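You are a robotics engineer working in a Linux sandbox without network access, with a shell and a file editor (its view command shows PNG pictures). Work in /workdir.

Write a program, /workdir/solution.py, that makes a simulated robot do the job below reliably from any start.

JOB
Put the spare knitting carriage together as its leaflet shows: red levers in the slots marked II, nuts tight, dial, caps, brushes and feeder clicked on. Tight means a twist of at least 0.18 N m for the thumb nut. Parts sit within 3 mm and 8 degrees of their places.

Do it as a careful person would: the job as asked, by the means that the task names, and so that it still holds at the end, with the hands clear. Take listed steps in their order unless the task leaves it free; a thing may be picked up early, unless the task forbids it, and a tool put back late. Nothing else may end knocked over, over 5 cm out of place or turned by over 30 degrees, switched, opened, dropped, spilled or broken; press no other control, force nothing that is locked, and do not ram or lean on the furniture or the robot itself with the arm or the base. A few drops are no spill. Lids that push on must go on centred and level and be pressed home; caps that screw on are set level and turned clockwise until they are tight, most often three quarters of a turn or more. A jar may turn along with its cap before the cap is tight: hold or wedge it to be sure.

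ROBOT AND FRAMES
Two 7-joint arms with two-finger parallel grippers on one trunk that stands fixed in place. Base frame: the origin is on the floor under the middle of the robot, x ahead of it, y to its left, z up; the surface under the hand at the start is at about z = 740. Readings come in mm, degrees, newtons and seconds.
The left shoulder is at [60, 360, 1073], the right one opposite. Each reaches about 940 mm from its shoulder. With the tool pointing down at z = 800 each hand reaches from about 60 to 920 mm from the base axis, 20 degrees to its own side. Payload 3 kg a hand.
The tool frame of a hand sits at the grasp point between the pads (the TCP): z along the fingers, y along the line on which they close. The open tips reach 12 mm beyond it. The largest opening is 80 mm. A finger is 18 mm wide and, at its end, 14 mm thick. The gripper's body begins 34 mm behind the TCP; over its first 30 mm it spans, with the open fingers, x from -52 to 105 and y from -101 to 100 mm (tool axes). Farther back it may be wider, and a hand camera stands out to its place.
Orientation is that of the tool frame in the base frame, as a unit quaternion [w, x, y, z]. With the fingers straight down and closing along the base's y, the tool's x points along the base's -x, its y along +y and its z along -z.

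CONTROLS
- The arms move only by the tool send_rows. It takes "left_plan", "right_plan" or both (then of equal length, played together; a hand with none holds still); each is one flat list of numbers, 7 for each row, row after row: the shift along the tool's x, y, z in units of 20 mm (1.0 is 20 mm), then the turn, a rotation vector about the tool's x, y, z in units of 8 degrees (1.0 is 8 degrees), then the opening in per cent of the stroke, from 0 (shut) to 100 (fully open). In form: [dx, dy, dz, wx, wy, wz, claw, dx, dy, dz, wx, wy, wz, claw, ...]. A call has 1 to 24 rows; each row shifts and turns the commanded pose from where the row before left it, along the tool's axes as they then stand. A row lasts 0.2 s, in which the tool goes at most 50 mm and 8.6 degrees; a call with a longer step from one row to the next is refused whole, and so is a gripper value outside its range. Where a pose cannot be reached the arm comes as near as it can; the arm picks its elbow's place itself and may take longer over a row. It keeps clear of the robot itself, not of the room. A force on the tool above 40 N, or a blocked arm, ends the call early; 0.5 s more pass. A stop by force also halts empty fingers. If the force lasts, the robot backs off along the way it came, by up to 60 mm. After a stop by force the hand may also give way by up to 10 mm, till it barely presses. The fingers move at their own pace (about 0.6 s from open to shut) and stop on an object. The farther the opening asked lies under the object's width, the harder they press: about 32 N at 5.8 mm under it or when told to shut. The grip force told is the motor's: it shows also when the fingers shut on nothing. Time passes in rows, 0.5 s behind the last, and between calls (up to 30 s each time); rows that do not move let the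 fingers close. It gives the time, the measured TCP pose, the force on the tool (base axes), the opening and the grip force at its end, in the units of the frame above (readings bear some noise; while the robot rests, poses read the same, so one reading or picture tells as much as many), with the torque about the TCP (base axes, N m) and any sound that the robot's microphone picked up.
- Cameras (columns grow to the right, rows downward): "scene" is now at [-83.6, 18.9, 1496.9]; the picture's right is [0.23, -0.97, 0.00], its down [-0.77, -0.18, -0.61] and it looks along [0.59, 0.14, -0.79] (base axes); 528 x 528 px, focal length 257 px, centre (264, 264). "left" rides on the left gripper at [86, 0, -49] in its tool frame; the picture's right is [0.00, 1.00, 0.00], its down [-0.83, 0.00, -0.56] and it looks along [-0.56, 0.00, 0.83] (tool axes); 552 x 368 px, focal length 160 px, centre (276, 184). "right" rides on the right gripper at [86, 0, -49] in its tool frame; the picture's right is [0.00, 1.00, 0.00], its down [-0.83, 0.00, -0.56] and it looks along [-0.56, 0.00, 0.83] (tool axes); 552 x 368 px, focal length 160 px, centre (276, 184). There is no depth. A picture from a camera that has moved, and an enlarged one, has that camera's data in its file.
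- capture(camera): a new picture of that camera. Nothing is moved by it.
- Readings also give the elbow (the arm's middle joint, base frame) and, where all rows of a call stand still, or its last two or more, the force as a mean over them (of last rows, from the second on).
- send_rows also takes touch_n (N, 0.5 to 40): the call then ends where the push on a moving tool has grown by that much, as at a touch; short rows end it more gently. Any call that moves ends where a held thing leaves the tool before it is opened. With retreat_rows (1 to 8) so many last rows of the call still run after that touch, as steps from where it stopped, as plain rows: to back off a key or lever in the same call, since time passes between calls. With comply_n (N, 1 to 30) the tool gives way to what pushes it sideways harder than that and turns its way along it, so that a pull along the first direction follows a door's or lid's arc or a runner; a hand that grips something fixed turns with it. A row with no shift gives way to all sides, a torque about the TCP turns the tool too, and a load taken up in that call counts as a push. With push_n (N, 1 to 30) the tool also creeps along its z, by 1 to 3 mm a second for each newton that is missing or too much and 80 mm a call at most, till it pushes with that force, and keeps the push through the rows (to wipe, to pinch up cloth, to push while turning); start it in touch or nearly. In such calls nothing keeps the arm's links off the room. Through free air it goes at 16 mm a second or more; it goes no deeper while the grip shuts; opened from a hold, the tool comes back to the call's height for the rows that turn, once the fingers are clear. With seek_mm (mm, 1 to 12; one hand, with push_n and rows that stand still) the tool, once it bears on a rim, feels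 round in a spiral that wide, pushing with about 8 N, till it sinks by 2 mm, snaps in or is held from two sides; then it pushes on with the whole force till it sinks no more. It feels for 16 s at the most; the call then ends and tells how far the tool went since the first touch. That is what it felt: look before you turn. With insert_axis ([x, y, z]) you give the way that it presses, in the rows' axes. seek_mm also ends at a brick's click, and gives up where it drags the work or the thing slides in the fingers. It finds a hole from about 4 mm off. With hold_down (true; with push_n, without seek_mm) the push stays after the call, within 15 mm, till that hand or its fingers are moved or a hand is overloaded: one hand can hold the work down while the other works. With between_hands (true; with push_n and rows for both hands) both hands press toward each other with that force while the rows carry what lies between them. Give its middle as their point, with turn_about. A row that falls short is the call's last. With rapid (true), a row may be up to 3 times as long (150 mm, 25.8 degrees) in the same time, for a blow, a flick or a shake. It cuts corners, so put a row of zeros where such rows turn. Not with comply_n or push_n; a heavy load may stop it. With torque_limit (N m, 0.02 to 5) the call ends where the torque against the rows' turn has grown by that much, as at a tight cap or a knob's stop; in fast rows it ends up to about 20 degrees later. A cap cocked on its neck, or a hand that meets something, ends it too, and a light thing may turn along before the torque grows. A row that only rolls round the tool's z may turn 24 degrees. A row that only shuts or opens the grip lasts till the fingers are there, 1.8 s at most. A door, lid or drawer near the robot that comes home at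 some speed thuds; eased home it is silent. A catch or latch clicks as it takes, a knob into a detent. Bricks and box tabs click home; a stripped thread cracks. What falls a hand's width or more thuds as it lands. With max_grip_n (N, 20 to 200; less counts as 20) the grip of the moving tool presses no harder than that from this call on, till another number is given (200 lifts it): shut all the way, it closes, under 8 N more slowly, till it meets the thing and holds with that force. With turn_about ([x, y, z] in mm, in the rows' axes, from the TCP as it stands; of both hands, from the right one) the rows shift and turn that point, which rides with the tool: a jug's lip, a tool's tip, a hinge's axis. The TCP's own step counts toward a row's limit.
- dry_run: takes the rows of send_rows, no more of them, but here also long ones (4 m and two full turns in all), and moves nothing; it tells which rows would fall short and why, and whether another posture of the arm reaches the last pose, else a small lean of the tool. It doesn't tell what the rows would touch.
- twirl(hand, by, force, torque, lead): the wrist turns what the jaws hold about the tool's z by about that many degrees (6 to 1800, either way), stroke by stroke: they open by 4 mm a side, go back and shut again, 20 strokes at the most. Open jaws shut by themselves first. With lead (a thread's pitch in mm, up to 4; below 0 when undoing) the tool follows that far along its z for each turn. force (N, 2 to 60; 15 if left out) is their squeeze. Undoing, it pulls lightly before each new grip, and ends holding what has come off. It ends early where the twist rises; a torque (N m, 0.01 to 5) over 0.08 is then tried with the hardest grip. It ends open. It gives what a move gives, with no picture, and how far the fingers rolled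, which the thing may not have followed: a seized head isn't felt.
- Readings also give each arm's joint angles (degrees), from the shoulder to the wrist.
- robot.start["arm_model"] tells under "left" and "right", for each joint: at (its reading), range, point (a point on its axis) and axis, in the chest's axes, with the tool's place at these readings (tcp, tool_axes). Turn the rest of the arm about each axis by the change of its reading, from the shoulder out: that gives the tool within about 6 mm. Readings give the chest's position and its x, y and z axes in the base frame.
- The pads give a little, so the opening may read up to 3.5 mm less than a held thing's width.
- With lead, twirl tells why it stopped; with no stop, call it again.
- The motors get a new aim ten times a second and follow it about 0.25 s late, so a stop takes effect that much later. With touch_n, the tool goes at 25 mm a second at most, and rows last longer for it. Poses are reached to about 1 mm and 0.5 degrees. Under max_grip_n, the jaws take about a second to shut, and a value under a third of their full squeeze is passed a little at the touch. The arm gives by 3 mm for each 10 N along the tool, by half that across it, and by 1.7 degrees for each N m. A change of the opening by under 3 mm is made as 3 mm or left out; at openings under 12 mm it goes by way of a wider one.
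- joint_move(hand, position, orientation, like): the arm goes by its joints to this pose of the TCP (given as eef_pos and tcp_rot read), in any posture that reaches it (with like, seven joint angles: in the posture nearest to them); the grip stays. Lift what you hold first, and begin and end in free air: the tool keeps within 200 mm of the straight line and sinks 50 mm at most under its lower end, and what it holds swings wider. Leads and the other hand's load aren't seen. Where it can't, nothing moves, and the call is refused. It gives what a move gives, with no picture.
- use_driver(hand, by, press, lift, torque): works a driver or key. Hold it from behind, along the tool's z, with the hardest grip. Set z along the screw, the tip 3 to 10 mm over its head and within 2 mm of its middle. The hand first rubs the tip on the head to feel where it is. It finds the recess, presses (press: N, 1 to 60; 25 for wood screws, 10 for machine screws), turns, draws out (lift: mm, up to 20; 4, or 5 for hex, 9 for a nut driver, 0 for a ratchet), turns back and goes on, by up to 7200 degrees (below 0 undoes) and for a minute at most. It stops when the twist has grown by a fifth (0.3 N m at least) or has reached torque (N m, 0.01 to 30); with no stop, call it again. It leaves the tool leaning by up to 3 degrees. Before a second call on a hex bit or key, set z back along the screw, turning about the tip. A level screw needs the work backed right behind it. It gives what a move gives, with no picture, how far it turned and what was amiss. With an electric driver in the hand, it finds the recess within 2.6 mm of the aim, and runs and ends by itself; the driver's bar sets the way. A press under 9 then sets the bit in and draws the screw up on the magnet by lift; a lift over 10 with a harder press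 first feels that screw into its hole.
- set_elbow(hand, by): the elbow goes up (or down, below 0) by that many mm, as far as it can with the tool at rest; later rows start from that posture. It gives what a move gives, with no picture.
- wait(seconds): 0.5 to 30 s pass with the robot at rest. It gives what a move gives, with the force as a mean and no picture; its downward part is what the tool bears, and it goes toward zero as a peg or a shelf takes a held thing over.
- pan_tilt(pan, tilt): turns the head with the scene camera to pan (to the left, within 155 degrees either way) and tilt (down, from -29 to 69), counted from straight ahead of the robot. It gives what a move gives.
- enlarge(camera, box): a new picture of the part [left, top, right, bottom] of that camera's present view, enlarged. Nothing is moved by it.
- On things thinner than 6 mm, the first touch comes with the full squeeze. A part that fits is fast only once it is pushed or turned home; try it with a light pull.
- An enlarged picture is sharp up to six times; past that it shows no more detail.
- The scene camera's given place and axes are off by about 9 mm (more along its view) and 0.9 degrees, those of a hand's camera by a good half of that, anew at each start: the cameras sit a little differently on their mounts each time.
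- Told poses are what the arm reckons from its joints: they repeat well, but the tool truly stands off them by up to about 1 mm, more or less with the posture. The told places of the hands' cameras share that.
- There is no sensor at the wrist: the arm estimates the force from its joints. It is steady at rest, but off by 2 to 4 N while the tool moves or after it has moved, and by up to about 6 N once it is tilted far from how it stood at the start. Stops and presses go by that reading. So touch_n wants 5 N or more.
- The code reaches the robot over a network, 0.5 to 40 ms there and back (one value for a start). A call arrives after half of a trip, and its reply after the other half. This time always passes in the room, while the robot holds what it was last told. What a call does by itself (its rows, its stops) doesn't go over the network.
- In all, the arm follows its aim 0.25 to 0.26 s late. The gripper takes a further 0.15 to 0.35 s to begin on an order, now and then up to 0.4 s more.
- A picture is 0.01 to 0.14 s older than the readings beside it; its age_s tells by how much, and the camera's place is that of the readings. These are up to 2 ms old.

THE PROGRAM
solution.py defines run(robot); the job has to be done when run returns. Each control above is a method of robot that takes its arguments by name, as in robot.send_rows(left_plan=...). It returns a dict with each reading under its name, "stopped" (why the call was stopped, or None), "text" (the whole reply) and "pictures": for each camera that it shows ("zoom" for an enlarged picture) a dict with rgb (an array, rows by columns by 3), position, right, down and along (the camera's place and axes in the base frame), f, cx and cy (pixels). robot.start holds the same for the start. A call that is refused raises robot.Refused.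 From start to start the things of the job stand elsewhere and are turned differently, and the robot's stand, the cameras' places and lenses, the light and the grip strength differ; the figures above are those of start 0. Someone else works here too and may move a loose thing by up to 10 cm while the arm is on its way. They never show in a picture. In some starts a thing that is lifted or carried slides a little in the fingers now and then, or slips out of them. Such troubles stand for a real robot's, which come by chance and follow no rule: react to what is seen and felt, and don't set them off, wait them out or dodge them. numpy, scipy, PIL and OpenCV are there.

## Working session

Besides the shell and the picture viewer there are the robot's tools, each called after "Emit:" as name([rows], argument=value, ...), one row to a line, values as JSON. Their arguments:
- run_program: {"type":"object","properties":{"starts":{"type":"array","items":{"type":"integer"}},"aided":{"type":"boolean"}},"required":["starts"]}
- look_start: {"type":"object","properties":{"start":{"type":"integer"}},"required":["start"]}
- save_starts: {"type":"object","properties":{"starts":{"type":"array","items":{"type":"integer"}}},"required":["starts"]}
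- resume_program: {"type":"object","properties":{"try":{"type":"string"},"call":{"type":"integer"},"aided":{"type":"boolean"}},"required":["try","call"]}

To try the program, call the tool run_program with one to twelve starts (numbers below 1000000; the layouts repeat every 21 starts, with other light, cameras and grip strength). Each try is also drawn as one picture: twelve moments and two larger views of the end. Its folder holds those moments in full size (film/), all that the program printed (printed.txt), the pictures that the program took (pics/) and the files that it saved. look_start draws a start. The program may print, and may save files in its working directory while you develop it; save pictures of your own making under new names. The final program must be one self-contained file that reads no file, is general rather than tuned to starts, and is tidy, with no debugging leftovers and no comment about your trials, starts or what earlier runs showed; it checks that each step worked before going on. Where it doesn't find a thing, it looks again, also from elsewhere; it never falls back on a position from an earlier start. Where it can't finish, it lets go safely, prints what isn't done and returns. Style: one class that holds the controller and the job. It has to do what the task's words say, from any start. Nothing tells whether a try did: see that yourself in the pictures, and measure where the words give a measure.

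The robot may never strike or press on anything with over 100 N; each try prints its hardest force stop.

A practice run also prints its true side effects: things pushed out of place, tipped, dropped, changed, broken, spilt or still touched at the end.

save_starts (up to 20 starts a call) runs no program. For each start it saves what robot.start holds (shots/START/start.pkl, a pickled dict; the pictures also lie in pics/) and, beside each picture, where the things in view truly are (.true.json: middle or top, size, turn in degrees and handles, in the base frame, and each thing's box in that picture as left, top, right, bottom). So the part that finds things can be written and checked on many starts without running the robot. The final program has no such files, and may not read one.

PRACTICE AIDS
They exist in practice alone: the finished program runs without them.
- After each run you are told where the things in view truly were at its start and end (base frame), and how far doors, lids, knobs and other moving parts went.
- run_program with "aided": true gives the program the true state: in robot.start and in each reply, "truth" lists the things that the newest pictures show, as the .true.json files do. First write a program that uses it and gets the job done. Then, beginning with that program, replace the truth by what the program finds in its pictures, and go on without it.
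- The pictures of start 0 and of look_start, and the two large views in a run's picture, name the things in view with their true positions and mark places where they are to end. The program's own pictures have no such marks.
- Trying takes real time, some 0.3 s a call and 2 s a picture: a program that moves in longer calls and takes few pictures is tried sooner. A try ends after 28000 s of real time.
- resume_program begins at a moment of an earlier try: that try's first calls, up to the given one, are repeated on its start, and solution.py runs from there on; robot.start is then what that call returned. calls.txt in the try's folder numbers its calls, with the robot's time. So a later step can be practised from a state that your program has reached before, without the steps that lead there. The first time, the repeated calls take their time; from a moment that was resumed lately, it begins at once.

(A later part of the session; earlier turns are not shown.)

```bash
cd /workdir && sed -n 290,570p src/d_job.py
```

```text
        views = [self.photograph(hand, ring(rect(*xs, *ys), self.table))
                 for xs in ((x - 130, x + 210), (x + 160, 1000)) for ys in ((y - 360, y + 30), (y - 30, y + 360))]
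        if self.wood[hand] is None:
            self.wood[hand] = views[0]['wood'] = wood_of([view['rgb'] for view in views])
        return seen_from_above(views, ((round(x) - 150, 1060), (round(y) - 420, round(y) + 420)), self.table)

    def find_base(self):
        """Places the carriage base roughly, and gives the overviews in which it was found."""
        level = self.table + BASE_HEIGHT
        places = np.concatenate([grid_within(330, 4) + (650, 150, level + z) for z in (-14, 0, 14)])
        for viewpoints in OVERVIEWS:
            for hand, viewpoint in zip(HANDS, viewpoints):
                self.move(hand, [hand_pose(viewpoint, 0, -7)], 48)
            views = [self.overview(hand) for hand in HANDS]
            found = [(score, T, view) for view in views for score, T in search_shape(
                view, self.camera(view), BASE, None, places, 4, [flat(0, 0, 0, yaw) for yaw in range(-12, 13, 3)])]
            note('base scores', [f[0] for f in found])  #DEV
            score, T, view = max(found, key=lambda f: f[0], default=(0, None, None))
            if score > 0.55:
                T = self.refine([view], BASE, T, (4, 4, 5, 0.05, 0.05, 2), (4, 2.5, 1.5))[0]
                self.base = flat(*T[:2, 3], level, yaw_of(T))
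                return views
        raise Trouble('the carriage base was not found')

    def find_leaflet(self, views):
        """Places the leaflet, which stands behind the base."""
        shifts, found = grid_within(100, 3), []
        for yaw in range(-10, 11):
            T = self.base @ flat(170, 0, -BASE_HEIGHT, yaw)
            scores = sum(score_shifts(view, self.camera(view), LEAFLET_FOOT, T, shifts, 8, colour_mask(view, 'pale'))
                         for view in views)
            found.append((scores.max(), pose(shifts[scores.argmax()]) @ T))
        T = max(found, key=lambda f: f[0])[1]
        self.leaflet = self.refine(views, LEAFLET_FOOT, T, (4, 4, 0.1, 0.02, 0.02, 1), (5, 3, 2))[0]

    def views_of_base(self, hand):
        """Yields pictures of the base from several sides, each with the base's pose in the camera's frame."""
        self.use(hand)
        grids, corners = self.surroundings(), apply(self.base, ring(rect(-94, 84, -126, 126), 0))
        facing, side = middle_yaw(hand, self.base[:3, 3]) - WRIST_MIDDLE[hand], np.sign(WRIST_MIDDLE[hand])
        places = np.concatenate([grid_within(36, 2) + (0, 0, z) for z in range(-28, 29, 7)]) + self.base[:3, 3]
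        for yaw, pitch in ((-60, 10), (0, -15), (0, 15), (70, 0), (130, 15), (30, 0), (-30, -10), (100, 25)):
            attitude = hand_pose((0, 0, 0), facing + side * yaw, pitch)
            eye = attitude @ self.told_mount[hand]
            T = pose(self.base[:3, 3] - 210 * unit(eye[:3, 2] + (0, 0, -0.7)) - eye[:3, 3]) @ attitude
            T[:2, 3] -= max(0, 25 - spare_reach(hand, T)) * 1.1 * unit((T[:3, 3] - shoulder(hand))[:2])
            if self.fits(hand, T, 80, grids, 15) == np.inf or T[2, 3] < self.table + 110:
                continue
            with contextlib.suppress(Unreachable):
                self.travel(hand, T)
                view = self.photograph(hand, corners, 10)
                for _, T in search_shape(view, self.camera(view), BASE, None, places, 2,
                                         [flat(0, 0, 0, yaw_of(self.base) + turn) for turn in (-1.5, 0, 1.5)]):
                    T, share = self.refine([view], BASE, T, (4, 4, 6, 1, 1, 1.5), (3, 3, 2, 1.2, 0.8), 500)
                    note('base view', hand, share, (T - self.base)[:3, 3])  #DEV
                    if share > 0.6:
                        yield view, inv(self.camera(view)) @ T

    def calibrate(self, hand):
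        """Learns how a hand's camera sits on its mount, from views of the base; the left hand also places the base."""
        sightings = list(itertools.islice(self.views_of_base(hand), 5))
        if len(sightings) < 2:
            raise Trouble(f'the {hand} camera did not get a good view of the base')
        views, poses = zip(*sightings)
        level = flat(*self.base[:2, 3], self.table + BASE_HEIGHT, yaw_of(self.base))

        def poses_of(x):
            return [inv(view['told'] @ pose(x[:3], x[3:6])) @ nudged(level, x[6:]) for view in views]

        placed = (15, 15, 0.5, 0.05, 0.05, 2) if hand == 'left' else (0.8, 0.8, 0.5, 0.05, 0.05, 0.2)
        x, _ = fit_edges(views, BASE, poses_of, (6, 6, 9, 1, 1, 1, *placed), (1, 1, 0.8, 0.6), 500, poses)
        self.mount[hand] = pose(x[:3], x[3:6])
        if hand == 'left':
            self.base = nudged(level, x[6:])
            self.table = self.base[2, 3] - BASE_HEIGHT
        return views

    def slot_marked_two(self, views):
        """Which slot is marked II: the one with more red at its outer end."""
        def red(slot):
            x, y = np.meshgrid(slot + np.arange(-6, 6.1, 0.4), np.r_[-122:-114, 115:123])
            points, total = apply(self.base, np.stack([x, y, 0 * x], -1)), 0
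            for view in views:
                log = np.log(pixels_at(view['rgb'], project(view, apply(inv(self.camera(view)), points))) + 8)
                tint = log[..., 0] - log[..., 1]
                total += (tint - tint.min(1, keepdims=True)).mean()
            note('red', slot, total / len(views))  #DEV
            return total

        return max(SLOTS, key=red)

    def ground(self, thing=None):
        """A height map of what is broad enough for a thing to lie on."""
        cores = cv2.erode(self.heights(without(self.fitted, thing), BOARD_AND_WALL)[0], np.ones((23, 23)))
        return cv2.dilate(cores, np.ones((15, 15)))

    def places_in_view(self, view, places, ground, highest):
        """Those of the places, set on the ground, where the camera could see a part of this kit.

        Highest is how far over the table they may be.
        """
        places = np.column_stack([places[:, :2], self.height_at(ground, places)])
        bulk = moved(LEAFLET, self.leaflet)['solids'] + moved(BOARD, self.base)['solids']
        return places[~hidden(places + (0, 0, 15), self.camera(view)[:3, 3], bulk, 1)
                      & (places[:, 1] < self.base[1, 3] + OTHER_KIT) & (places[:, 2] < self.table + highest)]

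    def candidates(self, view, name, most, fallen=False):
        """Where an overview seems to show such a part, as (score, thing) and best first."""
        part, found = KINDS[name], []
        step = 3 if part['size'] < 100 else 5
        places = self.places_in_view(view, grid_within(560, step) + (620, view['told'][1, 3], 0), self.ground(),
                                     65 if fallen else 1)
        for _, T in search_shape(view, self.camera(view), part['shape'], part['colour'], places, step,
                                 attitudes(name, fallen), most):
            lean = 3.0 if name == 'sinker plate' else 0.1
            T = self.refine([view], part['shape'], T, (4, 4, 0.5 + lean, lean, lean, 8), (step + 1, 2, 1.2), 120)[0]
            sunk = max(0, self.table - apply(T, part['cloud'])[:, 2].min())
            found.append((self.score([view], name, T)[0], dict(kind=name, pose=lifted(T, sunk))))
        return sorted(found, key=lambda f: -f[0])

    def take_stock(self, views):
        """Lists the loose parts that the overviews show."""
        wanted = collections.Counter(step['kind'] for step in self.steps)
        found = [f for view in views for name in wanted for f in self.candidates(view, name, wanted[name] + 1)]
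        for score, thing in sorted(found, key=lambda f: -f[0]):
            if wanted[thing['kind']] and score > 0.35 and not any(overlap(thing, other) for other in self.loose):
                wanted[thing['kind']] -= 1
                self.loose.append(thing)
        for name in wanted.elements():
            with contextlib.suppress(Trouble):
                self.find(name)

    def survey(self):
        views = self.find_base()
        self.find_leaflet(views)
        self.steps = leaflet_steps(self.slot_marked_two(self.calibrate('left')))
        self.calibrate('right')
        self.find_leaflet(views)
        self.take_stock(views)

    # ------------------------------------------------------------ looking for a part that is astray

    def look_over(self, point, turn):
        """Takes the nearer hand to where its camera has a point on the table in view, and gives that hand."""
        hand = min(HANDS, key=lambda hand: np.linalg.norm(point - shoulder(hand)))
        facing = middle_yaw(hand, point) - WRIST_MIDDLE[hand] + turn
        T, grids = hand_pose((*point[:2], self.table + 180), facing) @ pose((5, 0, 0)), self.surroundings()
        for _ in range(40):
            if spare_reach(hand, T) > 15 and self.fits(hand, T, 80, grids, 15) < 8:
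                break
            T[:2, 3] += (10 if spare_reach(hand, T) > 400 else -10) * unit((T[:3, 3] - shoulder(hand))[:2])
        self.use(hand)
        self.claw[hand] = 80
        self.travel(hand, T)
        return hand

    def leads(self, hand, thing):
        """A few places round the one known last where a wide picture may show the thing."""
        name, part, centre = thing['kind'], KINDS[thing['kind']], middle_of(thing)
        view = self.photograph(hand, ring(circle(135 + part['size'] / 2, *centre[:2], 12), self.table))
        ground = self.ground(thing)
        places = self.places_in_view(view, grid_within(135, 4) + centre, ground, 65)
        found = [dict(kind=name, pose=T, views=[], ground=ground) for _, T in search_shape(
            view, self.camera(view), part['shape'], part['colour'], places, 4, attitudes(name, True), 10)]
        return [lead for lead in found if not self.accounted_for(lead, thing)][:6 if part['colour'] == 'pale' else 4]

    def accounted_for(self, lead, thing):
        """Whether a lead in the search for a thing only shows another part, whose place is known."""
        return any(np.linalg.norm((middle_of(lead) - middle_of(other)) * (1, 1, 0.8)) < 9
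                   for other in without(self.loose + self.fitted, thing) if KINDS[other['kind']]['size'] < 100
                   and not other.get('astray')
                   and (other['kind'] == thing['kind'] or 'step' in other or lead.get('score', 1) < 0.75))

    def shows_bore(self, views, T):
        """Above zero if the pictures show a bore in the underside of a part at T, below zero if they show none."""
        def brightness(view, radius):
            points = apply(inv(self.camera(view)) @ T, ring(circle(radius), 0))
            return np.median(np.log(pixels_at(view['rgb'], project(view, points[None])).mean(2) + 8))

        return sum(max(0, unit(T[:3, 3] - self.camera(view)[:3, 3]) @ T[:3, 2])
                   * (brightness(view, 6.2) - brightness(view, 2) - 0.2) for view in views)

    def work_out(self, lead, thorough):
        """Finds how the part lies at a lead's place, from the close pictures of it, and notes how well that fits."""
        name, views, part = lead['kind'], lead['views'], KINDS[lead['kind']]
        line = np.arange(-2, 3)
        poses = [pose(middle_of(lead) - apply(T, part['middle'])) @ T for T in attitudes(name, True, thorough)]
        starts, lead['score'] = [], 0
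        for _, T in self.best_of(views, name, poses, lattice(*[4 * line] * 2, 5 * line * (len(views) > 1)), 5):
            level = abs(T[2, 2]) > 0.999 and all(abs(tilt_of(T) - tilt_of(other)) > 1 for other in starts)
            if level or len(starts) < 1 + 4 * thorough and all(angle_between(T, other) > 30 for other in starts):
                starts.append(T)
        for T in starts + [lead['pose']]:
            for angle, step in ((16, 3), (16, 3), (8, 2), (8, 2), (4, 1)):
                turns = angle * min(1, 70 / part['size']) * np.concatenate([np.zeros((1, 3)), np.eye(3), -np.eye(3)])
                poses = [turned_about(apply(T, part['middle']), turn) @ T for turn in turns]
                T = self.best_of(views, name, poses, lattice(*[step * line] * 3), step)[0][1]
            T, share = self.refine(views, part['shape'], T, (3, 3, 3, 8, 8, 8), (2.5, 1.5, 1, 0.7))
            sunk = np.clip(-2 - self.headroom(lead['ground'], T, part['cloud']), 0, 5)
            faint = part['colour'] == 'pale' and self.over_base(lead)       # pale on pale
            score = (share + self.score(views, name, T)[0]) / 2 + 0.06 * (tilt_of(T) < 45) + 0.05 * (faint - sunk)
            if thorough:  #DEV
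                note('  start', score, 'share', share, 'tilt', tilt_of(T), apply(T, part['middle']))  #DEV
            if score > lead['score']:
                lead['score'], lead['pose'] = score, T

    def locate(self, thing, turns, enough=0.66):
        """Looks from several sides for a thing near where it was, however it lies. True if it was found."""
        def merit(lead):
            return lead['score'] + 0.2 * (lead['score'] > 0.8 and distance(lead['pose'], thing['pose']) < 4)

        leads = []
        for turn in turns:
            with contextlib.suppress(Unreachable):
                hand = self.look_over(middle_of(leads[0] if leads else thing), turn)
                leads = leads or self.leads(hand, thing)
                for lead in leads:
                    lead['views'].append(self.photograph(hand, cloud_of(lead), 18))
                    self.work_out(lead, False)
                leads = sorted((lead for lead in leads if not self.accounted_for(lead, thing)), key=merit, reverse=True)
                note('leads', thing['kind'], [(lead['score'], tilt_of(lead['pose']), *middle_of(lead)) for lead in leads])  #DEV
                leads = [lead for lead in leads[:2] if lead['score'] > max(leads[0]['score'] - 0.15, 0.45)]
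        for lead in leads:
            if lead['score'] < 0.8 or tilt_of(lead['pose']) > 6:
                self.work_out(lead, True)
        best = max((lead for lead in leads if not self.accounted_for(lead, thing)), key=merit, default=None)
        if not best or best['score'] < enough or len(best['views']) < 2:
            return False
        T, part = best['pose'], KINDS[thing['kind']]
        either_way = T, T @ turned_about(part['middle'], (180, 0, 0))
        if part['ends'] == 'alike':
            T = min(either_way, key=lambda T: tilt_of(T) + 0.3 * angle_between(T, thing['pose']))
        elif part['ends'] == 'bored':
            note('bore', [(tilt_of(T), self.shows_bore(best['views'], T)) for T in either_way])  #DEV
            T = max(either_way, key=lambda T: self.shows_bore(best['views'], T) + 0.1 * (inv(T) @ thing['pose'])[2, 2])
        thing['pose'] = T
        gap = cloud_of(thing)[:, 2].min() - self.table
        if gap < 2:
            thing['pose'] = flat(*T[:2, 3], self.table, yaw_of(T)) if tilt_of(T) < 4 else lifted(T, -gap)
        self.refine(best['views'], KINDS[thing['kind']]['shape'], thing['pose'], [0.01] * 6, (0.7,))  #DEV
        note('LOCATED', thing['kind'], best['score'], 'tilt', tilt_of(T), 'yaw', yaw_of(T), middle_of(thing))  #DEV
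        self.loose = [other for other in self.loose
                      if other is thing or np.linalg.norm(middle_of(other) - middle_of(thing)) > 6]
        return True

    def scan(self, thing):
        """Looks over the whole table for a thing, from one place after another. True if it was found."""
        known = [other for other in without(self.loose + self.fitted, thing)
                 if KINDS[other['kind']]['size'] < 100 or other['kind'] == thing['kind']]
        for hand, viewpoint in (pair for viewpoints in OVERVIEWS[::-1] for pair in zip(HANDS, viewpoints)):
            self.use(hand)
            self.travel(hand, hand_pose(viewpoint, 0, -7))
            new = [lead for score, lead in self.candidates(self.overview(hand), thing['kind'], 8, True)
                   if score > 0.4 and not any(overlap(lead, other) for other in known)]
            for lead in new[:2]:
                known.append(lead)
                last_seen, thing['pose'] = thing.get('pose'), lead['pose']
                if self.locate(thing, (0, 80, -80)):
                    return True
                thing['pose'] = last_seen
        return False

    def search(self, thing):
        """Finds a loose thing that is not where it was: close by, or anywhere, or close by on weaker signs."""
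        if not (self.locate(thing, (0, 80, -80)) or self.locate(thing, (-110, -35, 45)) or self.scan(thing)
                or self.locate(thing, (25, 120, -60), 0.59)):
            note('LOST', thing['kind'], middle_of(thing))  #DEV
            raise Missing(f"a {thing['kind']} was not found")
        thing.update({'astray': False, 'located': True, 'in the way': self.over_base(thing)})

    def find(self, name):
        """Finds a part that is not on the list, and lists it."""
        thing = dict(kind=name)
        if not self.scan(thing):
            raise Missing(f'a {name} was not found')
        self.loose.append(thing)
```

```bash
cd /workdir && sed -n 1,330p src/e_job.py
```

```text
    # ------------------------------------------------------------ planning

    def best_turn(self, hand, T, way, opening, grids):
        """The cost of the best way to have this hold on a part at T, and T turned to suit it."""
        turned = [T @ flat(0, 0, 0, yaw) for yaw in range(0, 360, way['spin'])]
        return min(((self.fits(hand, T @ way['hold'], opening, grids), T) for T in turned), key=lambda pair: pair[0])

    def closes_freely(self, T, way, grids):
        """Whether the fingers of a hand at T have nothing between them but the part that they are to hold."""
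        return all(self.headroom(grids[0], T, hand_cloud(opening)) > -1
                   for opening in range(round(way['width']) + 3, round(way['opening']), 14))

    def pick_ups(self, thing, grids, fetching):
        """Yields the ways to pick a thing up, cheapest first."""
        ways, waiting = holds(thing['kind'], fetching) * (tilt_of(thing['pose']) < 70), []
        if fetching and tilt_of(thing['pose']) > 25:
            ways = sorted(ways + turning_holds(thing['kind'], tuple(thing['pose'][2, :3].round(2))), key=cost_of)
        for way, hand in itertools.product(ways, HANDS):
            while waiting and waiting[0]['cost'] < way['cost']:
                yield waiting.pop(0)
            cost, T = self.best_turn(hand, thing['pose'], way, way['opening'], grids)
            if cost < np.inf and passes(thing['kind'], T, way) and self.closes_freely(T @ way['hold'], way, grids):
                waiting.append(dict(way, thing=thing, hand=hand, start=T, fetching=fetching, cost=way['cost'] + cost))
                waiting.sort(key=cost_of)
        yield from waiting

    def plan_fitting(self, thing, goal, grids):
        """The best way to take a thing straight to its place, if there is one."""
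        best = None
        for way in self.pick_ups(thing, grids, False):
            if way['cost'] > cost_of(best):
                break
            cost, T = self.best_turn(way['hand'], goal, way, way['width'] + RELEASE, grids)
            cost += way['cost'] + 2 * (way['hand'] == 'right')
            if cost < cost_of(best):
                best = dict(way, goal=T, cost=cost)
        return best

    def free_spots(self, thing, grid):
        """Places near the robot with room for a thing, best first. The rest of the sinker plate is left alone."""
        room = cv2.distanceTransform(np.uint8(grid <= self.table + 1), cv2.DIST_L2, 3)
        size, spots = KINDS[thing['kind']]['size'], []
        for spot in itertools.product(range(320, 720, 25), range(-330, 760, 25)):
            x, y = spot - self.base[:2, 3]
            free = min(room[tuple((spot - MAP_CORNER).astype(int))], OTHER_KIT - y,
                       max(-240 - x, x + 90, 70 - y), spot[0] - 270, spot[1] + 400) - size / 2
            way = np.linalg.norm(spot - middle_of(thing)[:2])
            if free > 8 and way > 40:
                spots.append((way + 0.7 * np.hypot(x, y) - 3 * min(free, 60), spot))
        return [np.array(spot) for _, spot in sorted(spots)]

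    def lies_handy(self, thing, goal, grids):
        """Whether a thing can be fitted with ease or, if it has fallen over, be turned nearer upright."""
        due = turnings_due(thing['kind'], thing['pose'])
        if not due:
            return cost_of(self.plan_fitting(thing, goal, grids)) < 25
        way = next(self.pick_ups(thing, grids, True), None)
        return bool(way) and turnings_due(thing['kind'], way['rest']) < due

    def settings_down(self, way, grids, goal=None):
        """Yields the way with free spots to end at; if the thing has a goal, only those where it lies handy."""
        thing, yaw = way['thing'], yaw_of(way['start'] @ inv(way['release']))
        release, rest = (grounded(thing['kind'], way[key]) for key in ('release', 'rest'))
        righted = tilt_of(way['start']) > 25 > tilt_of(rest)
        for spot in self.free_spots(thing, grids[1])[:30 if goal is None or tilt_of(rest) < 25 else 8]:
            for turn in (0, 35, -35, 80, -80, 130, -130, 180):
                ground = flat(*spot, self.table, yaw + turn)
                cost = self.fits(way['hand'], ground @ release @ way['hold'], way['opening'], grids, 0.5)
                if cost < 3 + 4 * (tilt_of(way['start']) > 25) and (goal is None or righted or self.lies_handy(
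                        dict(thing, pose=ground @ rest @ way['drift']), goal, grids)):
                    yield dict(way, goal=ground @ release, fetching=True)
                    break

    def plan_move(self, thing, goal, grids):
        """The best way to fit a thing, or else to bring it to a free spot. Without a goal, only the latter."""
        direct = None if goal is None else self.plan_fitting(thing, goal, grids)
        if cost_of(direct) < 24:
            return direct
        ways = list(itertools.islice(self.pick_ups(thing, grids, True), 8))
        for way, aim in [(way, goal) for way in ways[:4]] + [(way, None) for way in ways if not direct]:
            for fetch in self.settings_down(way, grids, aim):
                return min(direct, dict(fetch, cost=fetch['cost'] + (16 if aim is goal else 46)), key=cost_of)
        return direct

    def plan_push(self, thing):
        """The best way to push a thing with the shut fingers: so that it tips nearer upright, or into the open."""
        name, cloud, up, best = thing['kind'], cloud_of(thing), thing['pose'][:3, 2], None
        before, after, due = self.surroundings(), self.surroundings(thing), turnings_due(name, thing['pose'])
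        outward = unit(next(iter(self.free_spots(thing, after[1])), (0, 0)) - middle_of(thing)[:2])
        for turn, depth in itertools.product(range(0, 360, 15), (6, 12)):
            height = max(np.ptp(cloud[:, 2]) - depth, 2)
            frame = flat(0, 0, cloud[:, 2].min() + height, turn + np.degrees(np.arctan2(-up[1], -up[0])))
            way, points = frame[:3, 0], apply(inv(frame), cloud)
            met = points[points[:, 2] > -1]
            due_then = turnings_due(name, pushed(name, inv(frame) @ thing['pose'], height))
            blocked = self.headroom(after[0], np.eye(4), cloud) - self.headroom(after[0], pose(PUSH * way), cloud) > 4.5
            if due_then < due and not blocked:
                effort = 50 + 30 * due_then + 4 * way @ up - 2 * way[:2] @ outward
            else:
                effort = 105 + 30 * due + 25 * blocked - 12 * way[:2] @ outward
            for hand, yaw, pitch in itertools.product(HANDS, (0, 90, 180, 270), (0, -18, 18)):
                start, end = (frame @ hand_pose((x - (15 if yaw % 180 else 9), met[:, 1].mean(), 0), yaw, pitch)
                              @ pose((0, 0, -12)) for x in (points[:, 0].min() - 4, met[:, 0].min() + PUSH))
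                cost = effort + 30 * self.over_base(thing) + depth / 3 + abs(pitch) / 3
                if cost < cost_of(best):
                    cost += self.fits(hand, start, 0, before) + max(
                        self.fits(hand, T, 0, after) for T in (between(start, end, 0.5), end))
                if cost < cost_of(best):
                    best = dict(thing=thing, hand=hand, push=(start, end), cost=cost)
        return best

    def plan_with_neighbours(self, thing, goal, depth=2):
        """The next move toward getting a thing to its goal: its own, or that of a part which is in the way."""
        plan = self.plan_move(thing, goal, self.surroundings(thing))
        alone = self.plan_move(thing, goal, self.heights(self.fitted)) if depth and cost_of(plan) > 30 else None
        if tilt_of(thing['pose']) > 60:
            plan = min(plan, self.plan_push(thing), key=cost_of)
        if cost_of(alone) + 15 < cost_of(plan):
            ends = [alone['start']] + [alone['goal']] * (not alone['fetching'])
            for other, T in itertools.product(without(self.loose, thing), ends):
                if distance(other['pose'], T) < 230 and self.fits(
                        alone['hand'], T @ alone['hold'], alone['opening'], self.heights([other])) == np.inf:
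                    return self.plan_with_neighbours(other, None, depth - 1) or plan or self.plan_push(thing)
        return plan or self.plan_push(thing)

    def place_of(self, step):
        """Where a step's part belongs, in the robot's frame."""
        carrier = next((thing['pose'] for thing in self.fitted if thing['kind'] == step['on']), None)
        if carrier is None:
            carrier = next((self.place_of(other) for other in self.steps if other['kind'] == step['on']), self.base)
        return carrier @ step['place']

    def mark_the_rear(self):
        """Notes which parts are in the way or would be hard to get at once the carriage has grown."""
        built = [dict(kind=step['kind'], pose=self.place_of(step)) for step in self.steps]
        for thing in self.loose:
            if distance(thing['pose'], self.base) < 260:
                turn = max(k for k, step in enumerate(self.steps) if step['kind'] == thing['kind'])
                now, later = (cost_of(next(self.pick_ups(thing, self.heights(things), True), None))
                              for things in ([], built[:turn]))
                thing['in the way'] = later > now + 12

    # ------------------------------------------------------------ picking up

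    def sight(self, view, thing):
        """Looks for a thing near where it was, and notes its pose if it is there."""
        part, T, middle = KINDS[thing['kind']], thing['pose'], middle_of(thing)
        level = tilt_of(T) < 0.5 and thing['kind'] != 'sinker plate'
        turns = range(-42, 43, 6) if part['size'] < 100 else range(-8, 9, 2)
        if part['spin'] == ROUND and tilt_of(T) < 10:
            turns = (0,)
        for score, T in search_shape(view, self.camera(view), part['shape'], part['colour'],
                                     grid_within(14, 1.5) + middle, 1.5,
                                     [flat(0, 0, 0, yaw) @ pose(-middle) @ T for yaw in turns]):
            lean = 0.1 if level else 3.0
            T, share = self.refine([view], part['shape'], T, (3, 3, 0.4 + lean * (part['size'] > 100), lean, lean, 6),
                                   (2.5, 1.5, 1, 0.6))
            note('sight', 'score', score, 'share', share, 'moved', T[:3, 3] - thing['pose'][:3, 3], 'tilt', tilt_of(T))  #DEV
            if share > 0.45 and score > 0.35:
                thing['pose'] = T
                return True
        return False

    def grasp(self, plan):
        """Closes the fingers on a thing and notes how it sits in them. False if the move has to be planned anew."""
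        thing, hand, opening = plan['thing'], plan['hand'], plan['opening']
        thing['pose'] = plan['start']
        self.use(hand)
        self.claw[hand] = opening
        with self.trying(hand, thing['pose'] @ plan['hold']):
            self.travel(hand, lifted(thing['pose'] @ plan['hold'], 55))
            above = self.photograph(hand, cloud_of(thing), 16, without(self.loose + self.fitted, thing))
            doubted = thing.pop('unsighted', False)
            if not self.sight(above, thing) and not doubted:
                thing['astray'] = thing['unsighted'] = True
                return False
            at, grids = thing['pose'] @ plan['hold'], self.surroundings(thing)
            at = lifted(at, np.clip(0.8 - self.headroom(grids[0], at, hand_cloud(round(opening))), 0, 2))
            if self.fits(hand, at, opening, grids, 0.3) == np.inf or not self.closes_freely(at, plan, grids):
                return False
            self.move(hand, [lifted(at, 36)], 15)
            stopped = (self.move(hand, [lifted(at, 28), lifted(at, 3)], 5, touch_n=9)
                       or self.move(hand, [at], 2, touch_n=9))
            if not stopped:
                self.set_claw(hand, 0)
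                note('closed', self.width(hand), 'of', plan['width'], 'at', self.tcp(hand)[:3, 3] - at[:3, 3], 'F', self.now[hand + '_contact_force'], self.now[hand + '_grip_force'])  #DEV
            excess, allowed = self.width(hand) - plan['width'], 8 if plan['fetching'] else 3
            if stopped or not -min(4.5, plan['width'] / 2) < excess < (2.5 if self.over_base(thing) else allowed):
                note('bad grasp', stopped and brief(self.now), self.tcp(hand)[:3, 3] - at[:3, 3])  #DEV
                self.set_claw(hand, opening)
                self.rise(hand, 50)
                thing['astray'] = True
                raise Trouble(f"the fingers did not close well on the {thing['kind']}")
        thing['held'] = inv(self.tcp(hand)) @ thing['pose'] @ plan['drift']
        plan.update(start=plan['start'] @ plan['drift'], goal=plan['goal'] @ plan['drift'])
        self.carrying = plan
        if not plan['fetching']:
            self.measure_hold(plan, above)
        return True

    def measure_hold(self, plan, above):
        """Works out how a thing sits in the fingers, from pictures of it before and after they closed."""
        thing = plan['thing']
        view = self.photograph(plan['hand'], cloud_of(thing), 5)
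        tcp, before = view['tcp'], thing['pose']
        expected = inv(tcp) @ before
        expected = pose((0, -(expected @ plan['hold'])[1, 3], 0)) @ expected

        def held(x):
            return inv(tcp) @ pose(x[:3]) @ tcp @ slid(expected, x[3:])

        def poses_of(x):
            return [inv(self.camera(above)) @ pose(x[:3]) @ before, inv(self.camera(view)) @ tcp @ held(x)]

        x, shares = fit_edges([above, view], KINDS[thing['kind']]['shape'], poses_of,
                              (1, 1, 1, 0.5, 0.5, 0.2, 1, 1, 3), (2, 1.2, 0.8, 0.6))
        thing['held'] = held(x)
        thing['clarity'], thing['looked'] = self.in_hand(view, thing['kind'], thing['held'])
        note('held', shares, 'vs plan', (thing['held'] @ plan['hold'])[:3, 3], turn_of(thing['held'] @ plan['hold']))  #DEV

    def in_hand(self, view, name, held):
        """How well one picture shows a held part near this pose in the tool's frame, and the pose that suits best."""
        eye = inv(self.camera(view)) @ view['tcp']
        x, shares = fit_edges([view], KINDS[name]['shape'], lambda x: [eye @ slid(held, x)],
                              (0.7, 0.3, 1, 1, 2.5, 1.5), (1.2, 0.8, 0.6, 0.5))
        return shares[0] + self.score([view], name, view['tcp'] @ slid(held, x), step=1)[0], slid(held, x)

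    def check_hold(self, hand, thing):
        """Looks whether the thing has slid in the fingers, and notes how it sits in them now."""
        name, before = thing['kind'], thing['looked']
        thing['pose'] = self.tcp(hand) @ thing['held']
        view = self.photograph(hand, cloud_of(thing), 12)
        turns = np.arange(-15, 16, 3) * min(1, 90 / KINDS[name]['size'])
        poses, starts = [view['tcp'] @ slid(before, (0, 0, 0, 0, turn, 0)) for turn in turns], [before]
        for xs, zs in ((np.arange(-4, 5), np.arange(-5, 8)), (np.arange(-8, 9), np.arange(8, 21))):
            shifts = lattice(xs, [0], zs) @ view['tcp'][:3, :3].T
            starts += [inv(view['tcp']) @ T for _, T in self.best_of([view], name, poses, shifts, 1)[:3]]
        options = [self.in_hand(view, name, T) for T in starts]

        def oddness(T):
            x, _, z = apply(T @ inv(before), (0, 0, 5)) - (0, 0, 5)
            return 0.015 * angle_between(T, before) + 0.04 * abs(x) + 0.01 * abs(z) + 0.08 * (T is not options[0][1])

        clarity, now = max(options, key=lambda option: option[0] - oddness(option[1]))
        slide = np.linalg.norm(apply(now, KINDS[name]['cloud']) - apply(before, KINDS[name]['cloud']), axis=1).max()
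        note('slide', slide, (now @ inv(before) @ pose((0, 0, 5)))[:3, 3] - (0, 0, 5), turn_of(now @ inv(before)), 'scores', thing['clarity'], [s for s, _ in options], 'width', self.width(hand))  #DEV
        if clarity < thing['clarity'] - 0.5:
            raise Trouble(f'it is not clear how the {name} sits in the fingers')
        if slide > 1.2:
            thing['looked'], thing['held'] = now, now @ inv(before) @ thing['held']

    # ------------------------------------------------------------ putting down and fitting

    def let_go(self, opening):
        """Opens the fingers round the held thing and takes them away from it."""
        (thing, hand), self.carrying = (self.carrying['thing'], self.carrying['hand']), None
        thing['pose'] = self.tcp(hand) @ thing['held']
        rows = self.rows(hand, [lifted(self.aim[hand], max(0, (self.tcp(hand) - self.aim[hand])[2, 3]))], 5)
        self.claw[hand] = min(80, max(opening, self.width(hand) + 6))
        self.send(hand, rows + self.still(hand, 4))
        if tilt_of(DOWN @ self.aim[hand]) > 25:
            self.move(hand, [self.aim[hand] @ pose((0, 0, -22))], 5)
        self.rise(hand, 55)

    def put_down(self, plan):
        """Sets the held thing down: at the plan's spot, or at another, or back where it was, or else where it is."""
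        thing, hand = plan['thing'], plan['hand']
        others = self.settings_down(dict(plan, hold=inv(thing['held'])), self.surroundings(thing))
        goals = itertools.chain([plan['goal']] * plan['fetching'], (way['goal'] for way in itertools.islice(others, 2)))
        sag = KINDS[thing['kind']]['sag']
        for tried, goal in enumerate(itertools.chain(goals, [plan['start']])):
            seat = goal @ inv(thing['held'])
            if thing['kind'] != 'handle':       # a hand that leans sideways has tipped the thing a little
                lean = np.degrees(np.arcsin(seat[2, 1])) * unit(np.cross(seat[:3, 1], (0, 0, 1)))
                seat = nudged(seat, (0, 0, 0, *-lean / 2))
            with contextlib.suppress(Trouble):
                self.travel(hand, lifted(seat, sag + 12))
                self.move(hand, [lifted(seat, sag + 4), lifted(seat, -0.8)], 2, touch_n=7)
                note('put down', self.tcp(hand)[:3, 3] - seat[:3, 3], self.now[hand + '_contact_force'], self.width(hand), brief(self.now))  #DEV
                if self.tcp(hand)[2, 3] < seat[2, 3] + (20 if tried else 9):
                    self.let_go(plan['opening'])
                    thing.update({'pose': goal, 'in the way': False, 'astray': tilt_of(plan['start']) > 25})
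                    return
            self.shunned.append((hand, seat))
            self.rise(hand, 25)
        self.move(hand, [lifted(self.aim[hand], self.table + 12 - self.aim[hand][2, 3])], 4, touch_n=7)
        self.let_go(plan['opening'])
        thing['astray'] = True

    def check_carriage(self, hand, goal, load):
        """Looks where the carriage stands round a goal, corrects what is known of it, and gives the goal anew."""
        shape = join(moved(BASE, inv(goal) @ self.base),
                     *[moved(KINDS[thing['kind']]['shape'], inv(goal) @ thing['pose']) for thing in self.fitted])
        around = apply(goal, ring(circle(45 + KINDS[load['kind']]['size'] / 3, sides=8), 0))
        view = self.photograph(hand, around, 0, [load])
        T, share = self.refine([view], shape, goal, (1.5, 1.5, 0.5, 0.05, 0.05, 0.3), (2.2, 1.4, 0.9, 0.7), 1200)
        note('carriage', T[:3, 3] - goal[:3, 3], wrap(yaw_of(T) - yaw_of(goal)), 'share', share)  #DEV
        if share < 0.5:
            return goal
        change = flat(*T[:2, 3], 0, yaw_of(T) - yaw_of(goal)) @ pose((*-goal[:2, 3], 0))
        self.base = change @ self.base
        for thing in self.fitted:
            thing['pose'] = change @ thing['pose']
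        return change @ goal

    def check_pin(self, hand, goal, pin, load):
        """Takes a close look at the pin that a part is to go over, and gives the goal anew."""
        view = self.photograph(hand, apply(goal, pin['a']), 8, [load])
        T, share = self.refine([view], pin, goal, (1, 1, 0.05, 0.05, 0.05, 0.05), (1.4, 0.9, 0.6, 0.5), 100)
        note('pin', T[:3, 3] - goal[:3, 3], 'share', share)  #DEV
        return between(goal, T, 0.8) if share > 0.6 else goal

    def engage(self, plan, step, seek):
        """Lowers the held thing into its guides, feeling round for them by seek mm if need be. True if it went in."""
        thing, hand, entry = plan['thing'], plan['hand'], step['entry']
        self.travel(hand, lifted(plan['goal'] @ inv(thing['held']), entry + 12 + KINDS[thing['kind']]['sag']))
        self.check_hold(hand, thing)
        thing['pose'] = self.tcp(hand) @ thing['held']
        plan['goal'] = self.check_carriage(hand, plan['goal'], thing)
        goal = self.check_pin(hand, plan['goal'], step['pin'], thing) if step['pin'] else plan['goal']
        seat = goal @ inv(thing['held'])
        if self.fits(hand, seat, plan['width'] + RELEASE - 2, self.surroundings(thing), -1) == np.inf:
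            raise Trouble(f"the {thing['kind']} sits badly in the fingers")

        def went_in():
            note('down', self.tcp(hand)[:3, 3] - seat[:3, 3], 'F', self.now[hand + '_contact_force'], 'w', self.width(hand), brief(self.now))  #DEV
            x, y, z = (self.tcp(hand) - seat)[:3, 3]
            return np.hypot(x, y) < 3.5 and z < (3.5 if step['how'] == 'click' else 1.8)
```

```bash
cd /workdir && sed -n 330,650p src/e_job.py
```

```text
        if not self.move(hand, [lifted(seat, entry + 18), lifted(seat, entry + 4)], 5, touch_n=12):
            # The joints lag a little behind their aim; the last stretch allows for that.
            lag = 0.6 * (self.tcp(hand) - seat)[:2, 3] + 0.4 * unit((seat[:3, 3] - shoulder(hand))[:2])
            self.move(hand, [pose((*-lag, z)) @ seat for z in (entry + 1.5, -1.5)], 2, touch_n=9)
        if seek and not went_in() and self.tcp(hand)[2, 3] < seat[2, 3] + entry + 3:
            self.send(hand, self.still(hand, 10), push_n=10, seek_mm=seek)
        if went_in():
            if step['how'] != 'click':
                return True
            for force in (24, 32):
                if 'snap' not in self.heard:
                    self.move(hand, [lifted(self.aim[hand], seat[2, 3] - self.aim[hand][2, 3] - 14)], 1.5, touch_n=force)
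                    went_in()  #DEV
        if step['how'] == 'click' and 'snap' in self.heard:
            return True
        self.move(hand, [lifted(self.aim[hand], entry + 8)], 4)
        return False

    def push_sinker_back(self, hand):
        """Takes the held sinker plate to the rear of its play, where its flange is clear of the nuts."""
        self.move(hand, [pose(apply(self.base, (2.5, 0, 0.5)) - self.base[:3, 3]) @ self.tcp(hand)], 1)
        note('pushed', self.now[hand + '_contact_force'])  #DEV

    def insert(self, plan, step):
        """Fits the held thing, lets go of it and looks at how it sits."""
        thing, hand, self.heard = plan['thing'], plan['hand'], ''
        with self.trying(hand, plan['goal'] @ plan['hold']):
            if not any(self.engage(plan, step, seek) for seek in (0, 3, 5)):
                raise Trouble(f"the {thing['kind']} did not go into its place")
        if thing['kind'] == 'sinker plate':
            self.push_sinker_back(hand)
        self.let_go(plan['width'] + RELEASE)
        goal = plan['goal']
        view = self.photograph(hand, cloud_of(dict(thing, pose=goal)), 8, self.fitted)
        T, share = self.refine([view], KINDS[thing['kind']]['shape'], goal, (2, 2, 0.05, 0.05, 0.05, 2), (2.5, 1.5, 1, 0.7))
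        note('seated', (T - goal)[:2, 3], turn_of(inv(goal) @ T)[2], 'share', share, 'score', self.score([view], thing['kind'], T)[0])  #DEV
        seen = share > 0.5 and misplacement(thing['kind'], T, goal) < 0.6
        thing.update(pose=between(goal, T, 0.7 * seen), step=step, doubtful=not seen and step['how'] != 'click')
        self.loose = without(self.loose, thing)
        self.fitted.append(thing)

    # ------------------------------------------------------------ the nuts

    def reach_for_nut(self, nut):
        """Takes open fingers down round a nut. Gives the hand and the angle through which it is free to turn."""
        axis, grids, options = np.array([*nut['pose'][:2, 3], self.base[2, 3] + NUT_TIPS + 12]), self.surroundings(nut), []
        for hand in HANDS:
            yaws = middle_yaw(hand, axis) + np.arange(-150, 151, 5)
            for free, run in itertools.groupby(
                    yaws, lambda yaw: self.fits(hand, hand_pose(axis, yaw), NUT_CLEAR, grids, 0.3) < np.inf):
                run = list(run)
                if free:
                    options.append((hand, min(np.ptp(run) - 16, 138), np.mean(run)))
        hand, span, yaw = max(options, key=lambda option: option[1] + 40 * (option[0] == 'left'), default=(None, 0, 0))
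        if span < 40:
            raise Trouble('there is no room to turn a nut')
        start = hand_pose(axis, yaw + span / 2)
        note('stroke', hand, span, 'from', yaw + span / 2)  #DEV
        self.use(hand)
        self.claw[hand] = NUT_CLEAR
        self.travel(hand, lifted(start, 40))
        if self.move(hand, [lifted(start, 24), start], 3, touch_n=9):
            self.rise(hand, 45)
            self.measure_nut(hand, nut)
            raise Trouble('the fingers met a nut')
        return hand, span

    def turn_nut(self, hand, span, turns, opening):
        """Turns a nut stroke by stroke with the fingers at this opening; clockwise, if the turns are positive."""
        start, count = self.aim[hand], int(np.ceil(abs(turns) * 360 / span))
        angle = abs(turns) * 360 / count
        forth, back = (opening, NUT_CLEAR) if turns > 0 else (NUT_CLEAR, opening)
        for _ in range(count):
            if self.send(hand, rolls(angle, forth) + rolls(-angle, back) + rolls(0, NUT_CLEAR) * (turns < 0)):
                note('stroke stopped', brief(self.now))  #DEV
                self.set_claw(hand, NUT_CLEAR)
                self.move(hand, [start])

    def measure_nut(self, hand, nut):
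        """Looks at a nut from above it, and gives how far it stands over its seat."""
        seat = lifted(self.place_of(nut['step']), -THREAD)
        seat[:3, :3] = nut['pose'][:3, :3]
        view = self.photograph(hand, cloud_of(nut), 10, without(self.fitted, nut))
        found = [self.refine([view], KINDS['nut']['shape'], lifted(seat, z), (0.7, 0.7, 1.5, 0.05, 0.05, 0.05),
                             (1.5, 1, 0.7)) for z in (0, THREAD / 2, THREAD)]
        nut['pose'] = max(found, key=lambda option: option[1])[0]
        note('nut at', nut['pose'][:3, 3] - seat[:3, 3], [(T[2, 3] - seat[2, 3], share) for T, share in found])  #DEV
        return nut['pose'][2, 3] - seat[2, 3]

    def run_down(self, nut):
        """Turns a nut down to just over its seat. If it is caught on the sinker plate's flange, it is eased back."""
        hand, span = self.reach_for_nut(nut)
        self.turn_nut(hand, span, THREAD - 0.7, NUT_LIGHT)
        self.rise(hand, 55)
        nut['down'] = self.measure_nut(hand, nut) < THREAD / 2
        if not nut['down']:
            nut['caught'] = True
            raise Trouble('a nut did not run down')

    def free_nut(self, nut):
        """Eases a nut off the sinker plate's flange, and pushes the plate back."""
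        hand, span = self.reach_for_nut(nut)
        self.turn_nut(hand, span, -0.7, 0)
        self.rise(hand, 55)
        nut['caught'] = False
        plate = next(thing for thing in self.fitted if thing['kind'] == 'sinker plate')
        for plan in itertools.islice(self.pick_ups(plate, self.surroundings(plate), False), 1):
            hand, at = plan['hand'], plan['start'] @ plan['hold']
            self.use(hand)
            self.claw[hand] = plan['opening']
            self.travel(hand, lifted(at, 40))
            if not self.move(hand, [lifted(at, 24), lifted(at, 1)], 3, touch_n=9):
                self.set_claw(hand, 0)
                self.push_sinker_back(hand)
                self.set_claw(hand, plan['opening'])
            self.rise(hand, 55)

    def twist_reached(self, hand, span):
        """Makes one slow stroke with the full grip, and gives the twist that the nut has taken."""
        def readings(count, opening):
            for _ in range(count):
                self.send(hand, rolls(span / 24, opening)[1:])
                yield self.now[hand + '_wrist_torque'][2]

        start, idle = self.aim[hand], list(readings(5, NUT_CLEAR))
        self.set_claw(hand, 0)
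        twists = list(readings(19, 0))
        note('twist', np.mean(sorted(twists)[-3:]) - np.mean(idle), 'idle', idle, twists, 'F', self.now[hand + '_contact_force'], self.now[hand + '_grip_force'], self.heard)  #DEV
        self.set_claw(hand, NUT_CLEAR)
        self.move(hand, [start])
        return np.mean(sorted(twists)[-3:]) - np.mean(idle)

    def tighten(self, nut):
        """Turns a nut on till two strokes in a row show that it is tight, and looks that it is down on its seat."""
        hand, span = self.reach_for_nut(nut)
        tight = False
        for turns in (0.7, 0.5, 1, 1.5):
            self.turn_nut(hand, span, turns, NUT_LIGHT)
            tight = all(self.twist_reached(hand, span) > TIGHT for _ in range(2))
            if tight:
                break
        self.rise(hand, 55)
        nut['down'] = self.measure_nut(hand, nut) < THREAD / 2
        nut['tight'], nut['caught'] = tight and nut['down'], not nut['down']
        if not nut['tight']:
            raise Trouble('a nut did not get tight')

    # ------------------------------------------------------------ the job

    def uncovered(self):
        """The fitted parts that only lie in their places, with nothing on them."""
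        return [thing for k, thing in enumerate(self.fitted) if thing['step']['how'] == 'lay'
                and not any(overlap(thing, later) for later in self.fitted[k + 1:])]

    def make_room(self, thing):
        """Has the part that hems a thing in most closely taken away first. True if there is one to be lifted."""
        def gap(other):
            apart = np.linalg.norm(cloud_of(other)[::3, None, :2] - cloud_of(thing)[::3, :2], axis=2).min()
            beneath = cv2.pointPolygonTest(footprint(other), middle_of(thing)[:2].tolist(), False) > 0
            return np.inf if beneath else apart + 15 * other.get('shifted', 0)

        other = min(without(self.loose + self.uncovered(), thing), key=gap, default=None)
        thing.update(astray=True, pushes=0)
        if not other or gap(other) > 30:
            return False
        note('MAKE ROOM for', thing['kind'], 'by', other['kind'], gap(other), 'fitted' * ('step' in other))  #DEV
        other.pop('step', None)
        other['shifted'] = other.get('shifted', 0) + 1
        other['in the way'] = True
        self.fitted, self.loose = without(self.fitted, other), [other] + without(self.loose, other)
        return True

    def push(self, plan):
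        """Pushes a thing, if its pose is from a close look; in either case it has to be looked for afterwards."""
        thing, hand, (start, end) = plan['thing'], plan['hand'], plan['push']
        thing['astray'] = True
        note('PUSH', thing['kind'], hand, 'located', thing.get('located'), 'cost', plan['cost'], start[:3, 3], end[:3, 3], 'up', thing['pose'][:3, 2])  #DEV
        if not thing.pop('located', False) or thing.get('pushes', 0) > 1 and self.make_room(thing):
            return
        thing['pushes'] = thing.get('pushes', 0) + 1
        self.use(hand)
        self.claw[hand] = 0
        self.shunned.append((hand, start))
        self.travel(hand, lifted(start, 40))
        if not self.move(hand, [lifted(start, 24), start], 3, touch_n=9):
            self.move(hand, [end], 2, touch_n=9)
            note('pushed to', self.tcp(hand)[:3, 3], brief(self.now))  #DEV
            self.move(hand, [between(self.aim[hand], start, 0.15)], 2)
        self.rise(hand, 50)
        self.doubt_neighbours(thing)

    def carry_out(self, plan, step=None):
        if 'push' in plan:
            return self.push(plan)
        note('MOVE', len(self.fitted), plan['thing']['kind'], 'fetch' if plan['fetching'] else 'fit', plan['hand'], 'cost', plan['cost'], np.array(plan['angles']), 'from', plan['start'][:3, 3], 'to', plan['goal'][:3, 3], 'tilts', tilt_of(plan['start']), tilt_of(plan['goal']))  #DEV
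        if not self.grasp(plan):
            return
        if plan['fetching']:
            self.put_down(plan)
        else:
            self.insert(plan, step)

    def fit(self, step):
        """Makes the next move toward fitting a step's part."""
        if not any(thing['kind'] == step['kind'] for thing in self.loose):
            self.find(step['kind'])
        things = [thing for thing in self.loose if thing['kind'] == step['kind']]
        plan = min((self.plan_with_neighbours(thing, self.place_of(step)) for thing in things), key=cost_of)
        if plan:
            self.carry_out(plan, step)
        elif not any(self.make_room(thing) for thing in things):
            raise Trouble(f"the fingers cannot get at the {step['kind']}")

    def clear_away(self, thing):
        plan = self.plan_with_neighbours(thing, None)
        if plan:
            self.carry_out(plan)
        else:
            thing['in the way'] = self.over_base(thing) and self.make_room(thing)

    def check_fitted(self, thing):
        """Takes a second look at a fitted part, and counts it as loose again if it is found out of its place."""
        place = thing['pose']
        if self.locate(thing, (0, 80, -80)) and misplacement(thing['kind'], thing['pose'], place) > 1.2:
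            note('TROUBLE misplaced', thing['kind'], (thing['pose'] - place)[:3, 3], tilt_of(thing['pose']))  #DEV
            self.fitted = without(self.fitted, thing)
            self.loose.append({'kind': thing['kind'], 'pose': thing['pose'], 'in the way': True})
        thing.update(pose=place, doubtful=False)

    def doubt_neighbours(self, thing):
        """Notes which of the parts that only lie in their places a thing may have hit."""
        for other in self.uncovered():
            near = np.linalg.norm((middle_of(other) - middle_of(thing))[:2]) < 40 + KINDS[thing['kind']]['size'] / 2
            if near and other['step']['entry'] < 5:
                other['doubtful'] = True

    def after_knock(self):
        thing = self.carrying['thing']
        thing['pose'] = self.tcp(self.carrying['hand']) @ thing['held']
        self.doubt_neighbours(thing)

    def after_drop(self):
        self.after_knock()
        plan, self.carrying = self.carrying, None
        plan['thing']['astray'] = True
        self.rise(plan['hand'], 45)

    def tasks(self):
        """Yields what remains to be done, in order, as words with a method and its subject."""
        if self.carrying:
            yield f"put down the {self.carrying['thing']['kind']}", self.put_down, self.carrying
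        for flag, words, method, things in (('astray', 'find', self.search, self.loose),
                                            ('in the way', 'clear away', self.clear_away, self.loose),
                                            ('doubtful', 'check', self.check_fitted, self.fitted)):
            yield from ((f"{words} the {thing['kind']}", method, thing) for thing in things if thing.get(flag))
        nuts = []
        for step in self.steps:
            thing = next((thing for thing in self.fitted if thing['step'] is step), {})
            if not thing:
                yield f"fit a {step['kind']}", self.fit, step
            if step['how'] == 'screw':
                nuts.append(thing)
                if not thing.get('down'):
                    yield 'run a nut down', self.free_nut if thing.get('caught') else self.run_down, thing
                if len(nuts) == 2:
                    yield from (('tighten a nut', self.tighten, nut) for nut in nuts if not nut.get('tight'))

    def assemble(self):
        """Takes up task after task. One that goes wrong is taken up again, as long as the job gets on."""
        efforts = collections.Counter()
        while task := next(self.tasks(), None):
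            checkpoint(self)  #DEV
            words, method, subject = task
            efforts[len(self.fitted)] += 1
            if efforts[len(self.fitted)] > PATIENCE:
                raise Trouble(f'there seems to be no way to {words}')
            try:
                method(subject)
            except Dropped as dropped:
                note('DROPPED', dropped, self.tcp(self.carrying['hand'])[:3, 3])  #DEV
                self.after_drop()
            except (Trouble, self.robot.Refused) as trouble:
                note('TROUBLE', words, '-', trouble)  #DEV
                efforts[len(self.fitted)] += isinstance(trouble, Missing) * PATIENCE // 4
                if self.carrying:
                    self.after_knock()

    def clear_hands(self):
        """Sets down whatever is still held, and takes both hands away from the work."""
        failures = Trouble, Dropped, self.robot.Refused
        if self.carrying:
            with contextlib.suppress(*failures):
                self.put_down(self.carrying)
        for hand in HANDS:
            with contextlib.suppress(*failures):
                if self.leaflet is not None:
                    self.park(hand)

    def run(self):
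        try:
            self.survey()
            note('base', self.base[:3, 3], yaw_of(self.base), 'leaflet', (inv(self.base) @ self.leaflet)[:3, 3], yaw_of(self.leaflet))  #DEV
            note('stock', len(self.loose), ' '.join(f"{t['kind']}({t['pose'][0, 3]:.0f},{t['pose'][1, 3]:.0f})" for t in self.loose))  #DEV
            self.mark_the_rear()
            self.assemble()
        except (Trouble, self.robot.Refused) as trouble:
            print(f'Giving up: {trouble}.')
        finally:
            self.clear_hands()
        undone = [words for words, _, _ in self.tasks()]
        print('Not done: ' + ', '.join(undone) + '.' if undone else 'The carriage is put together.')


def run(robot):
    Job(robot).run()
```

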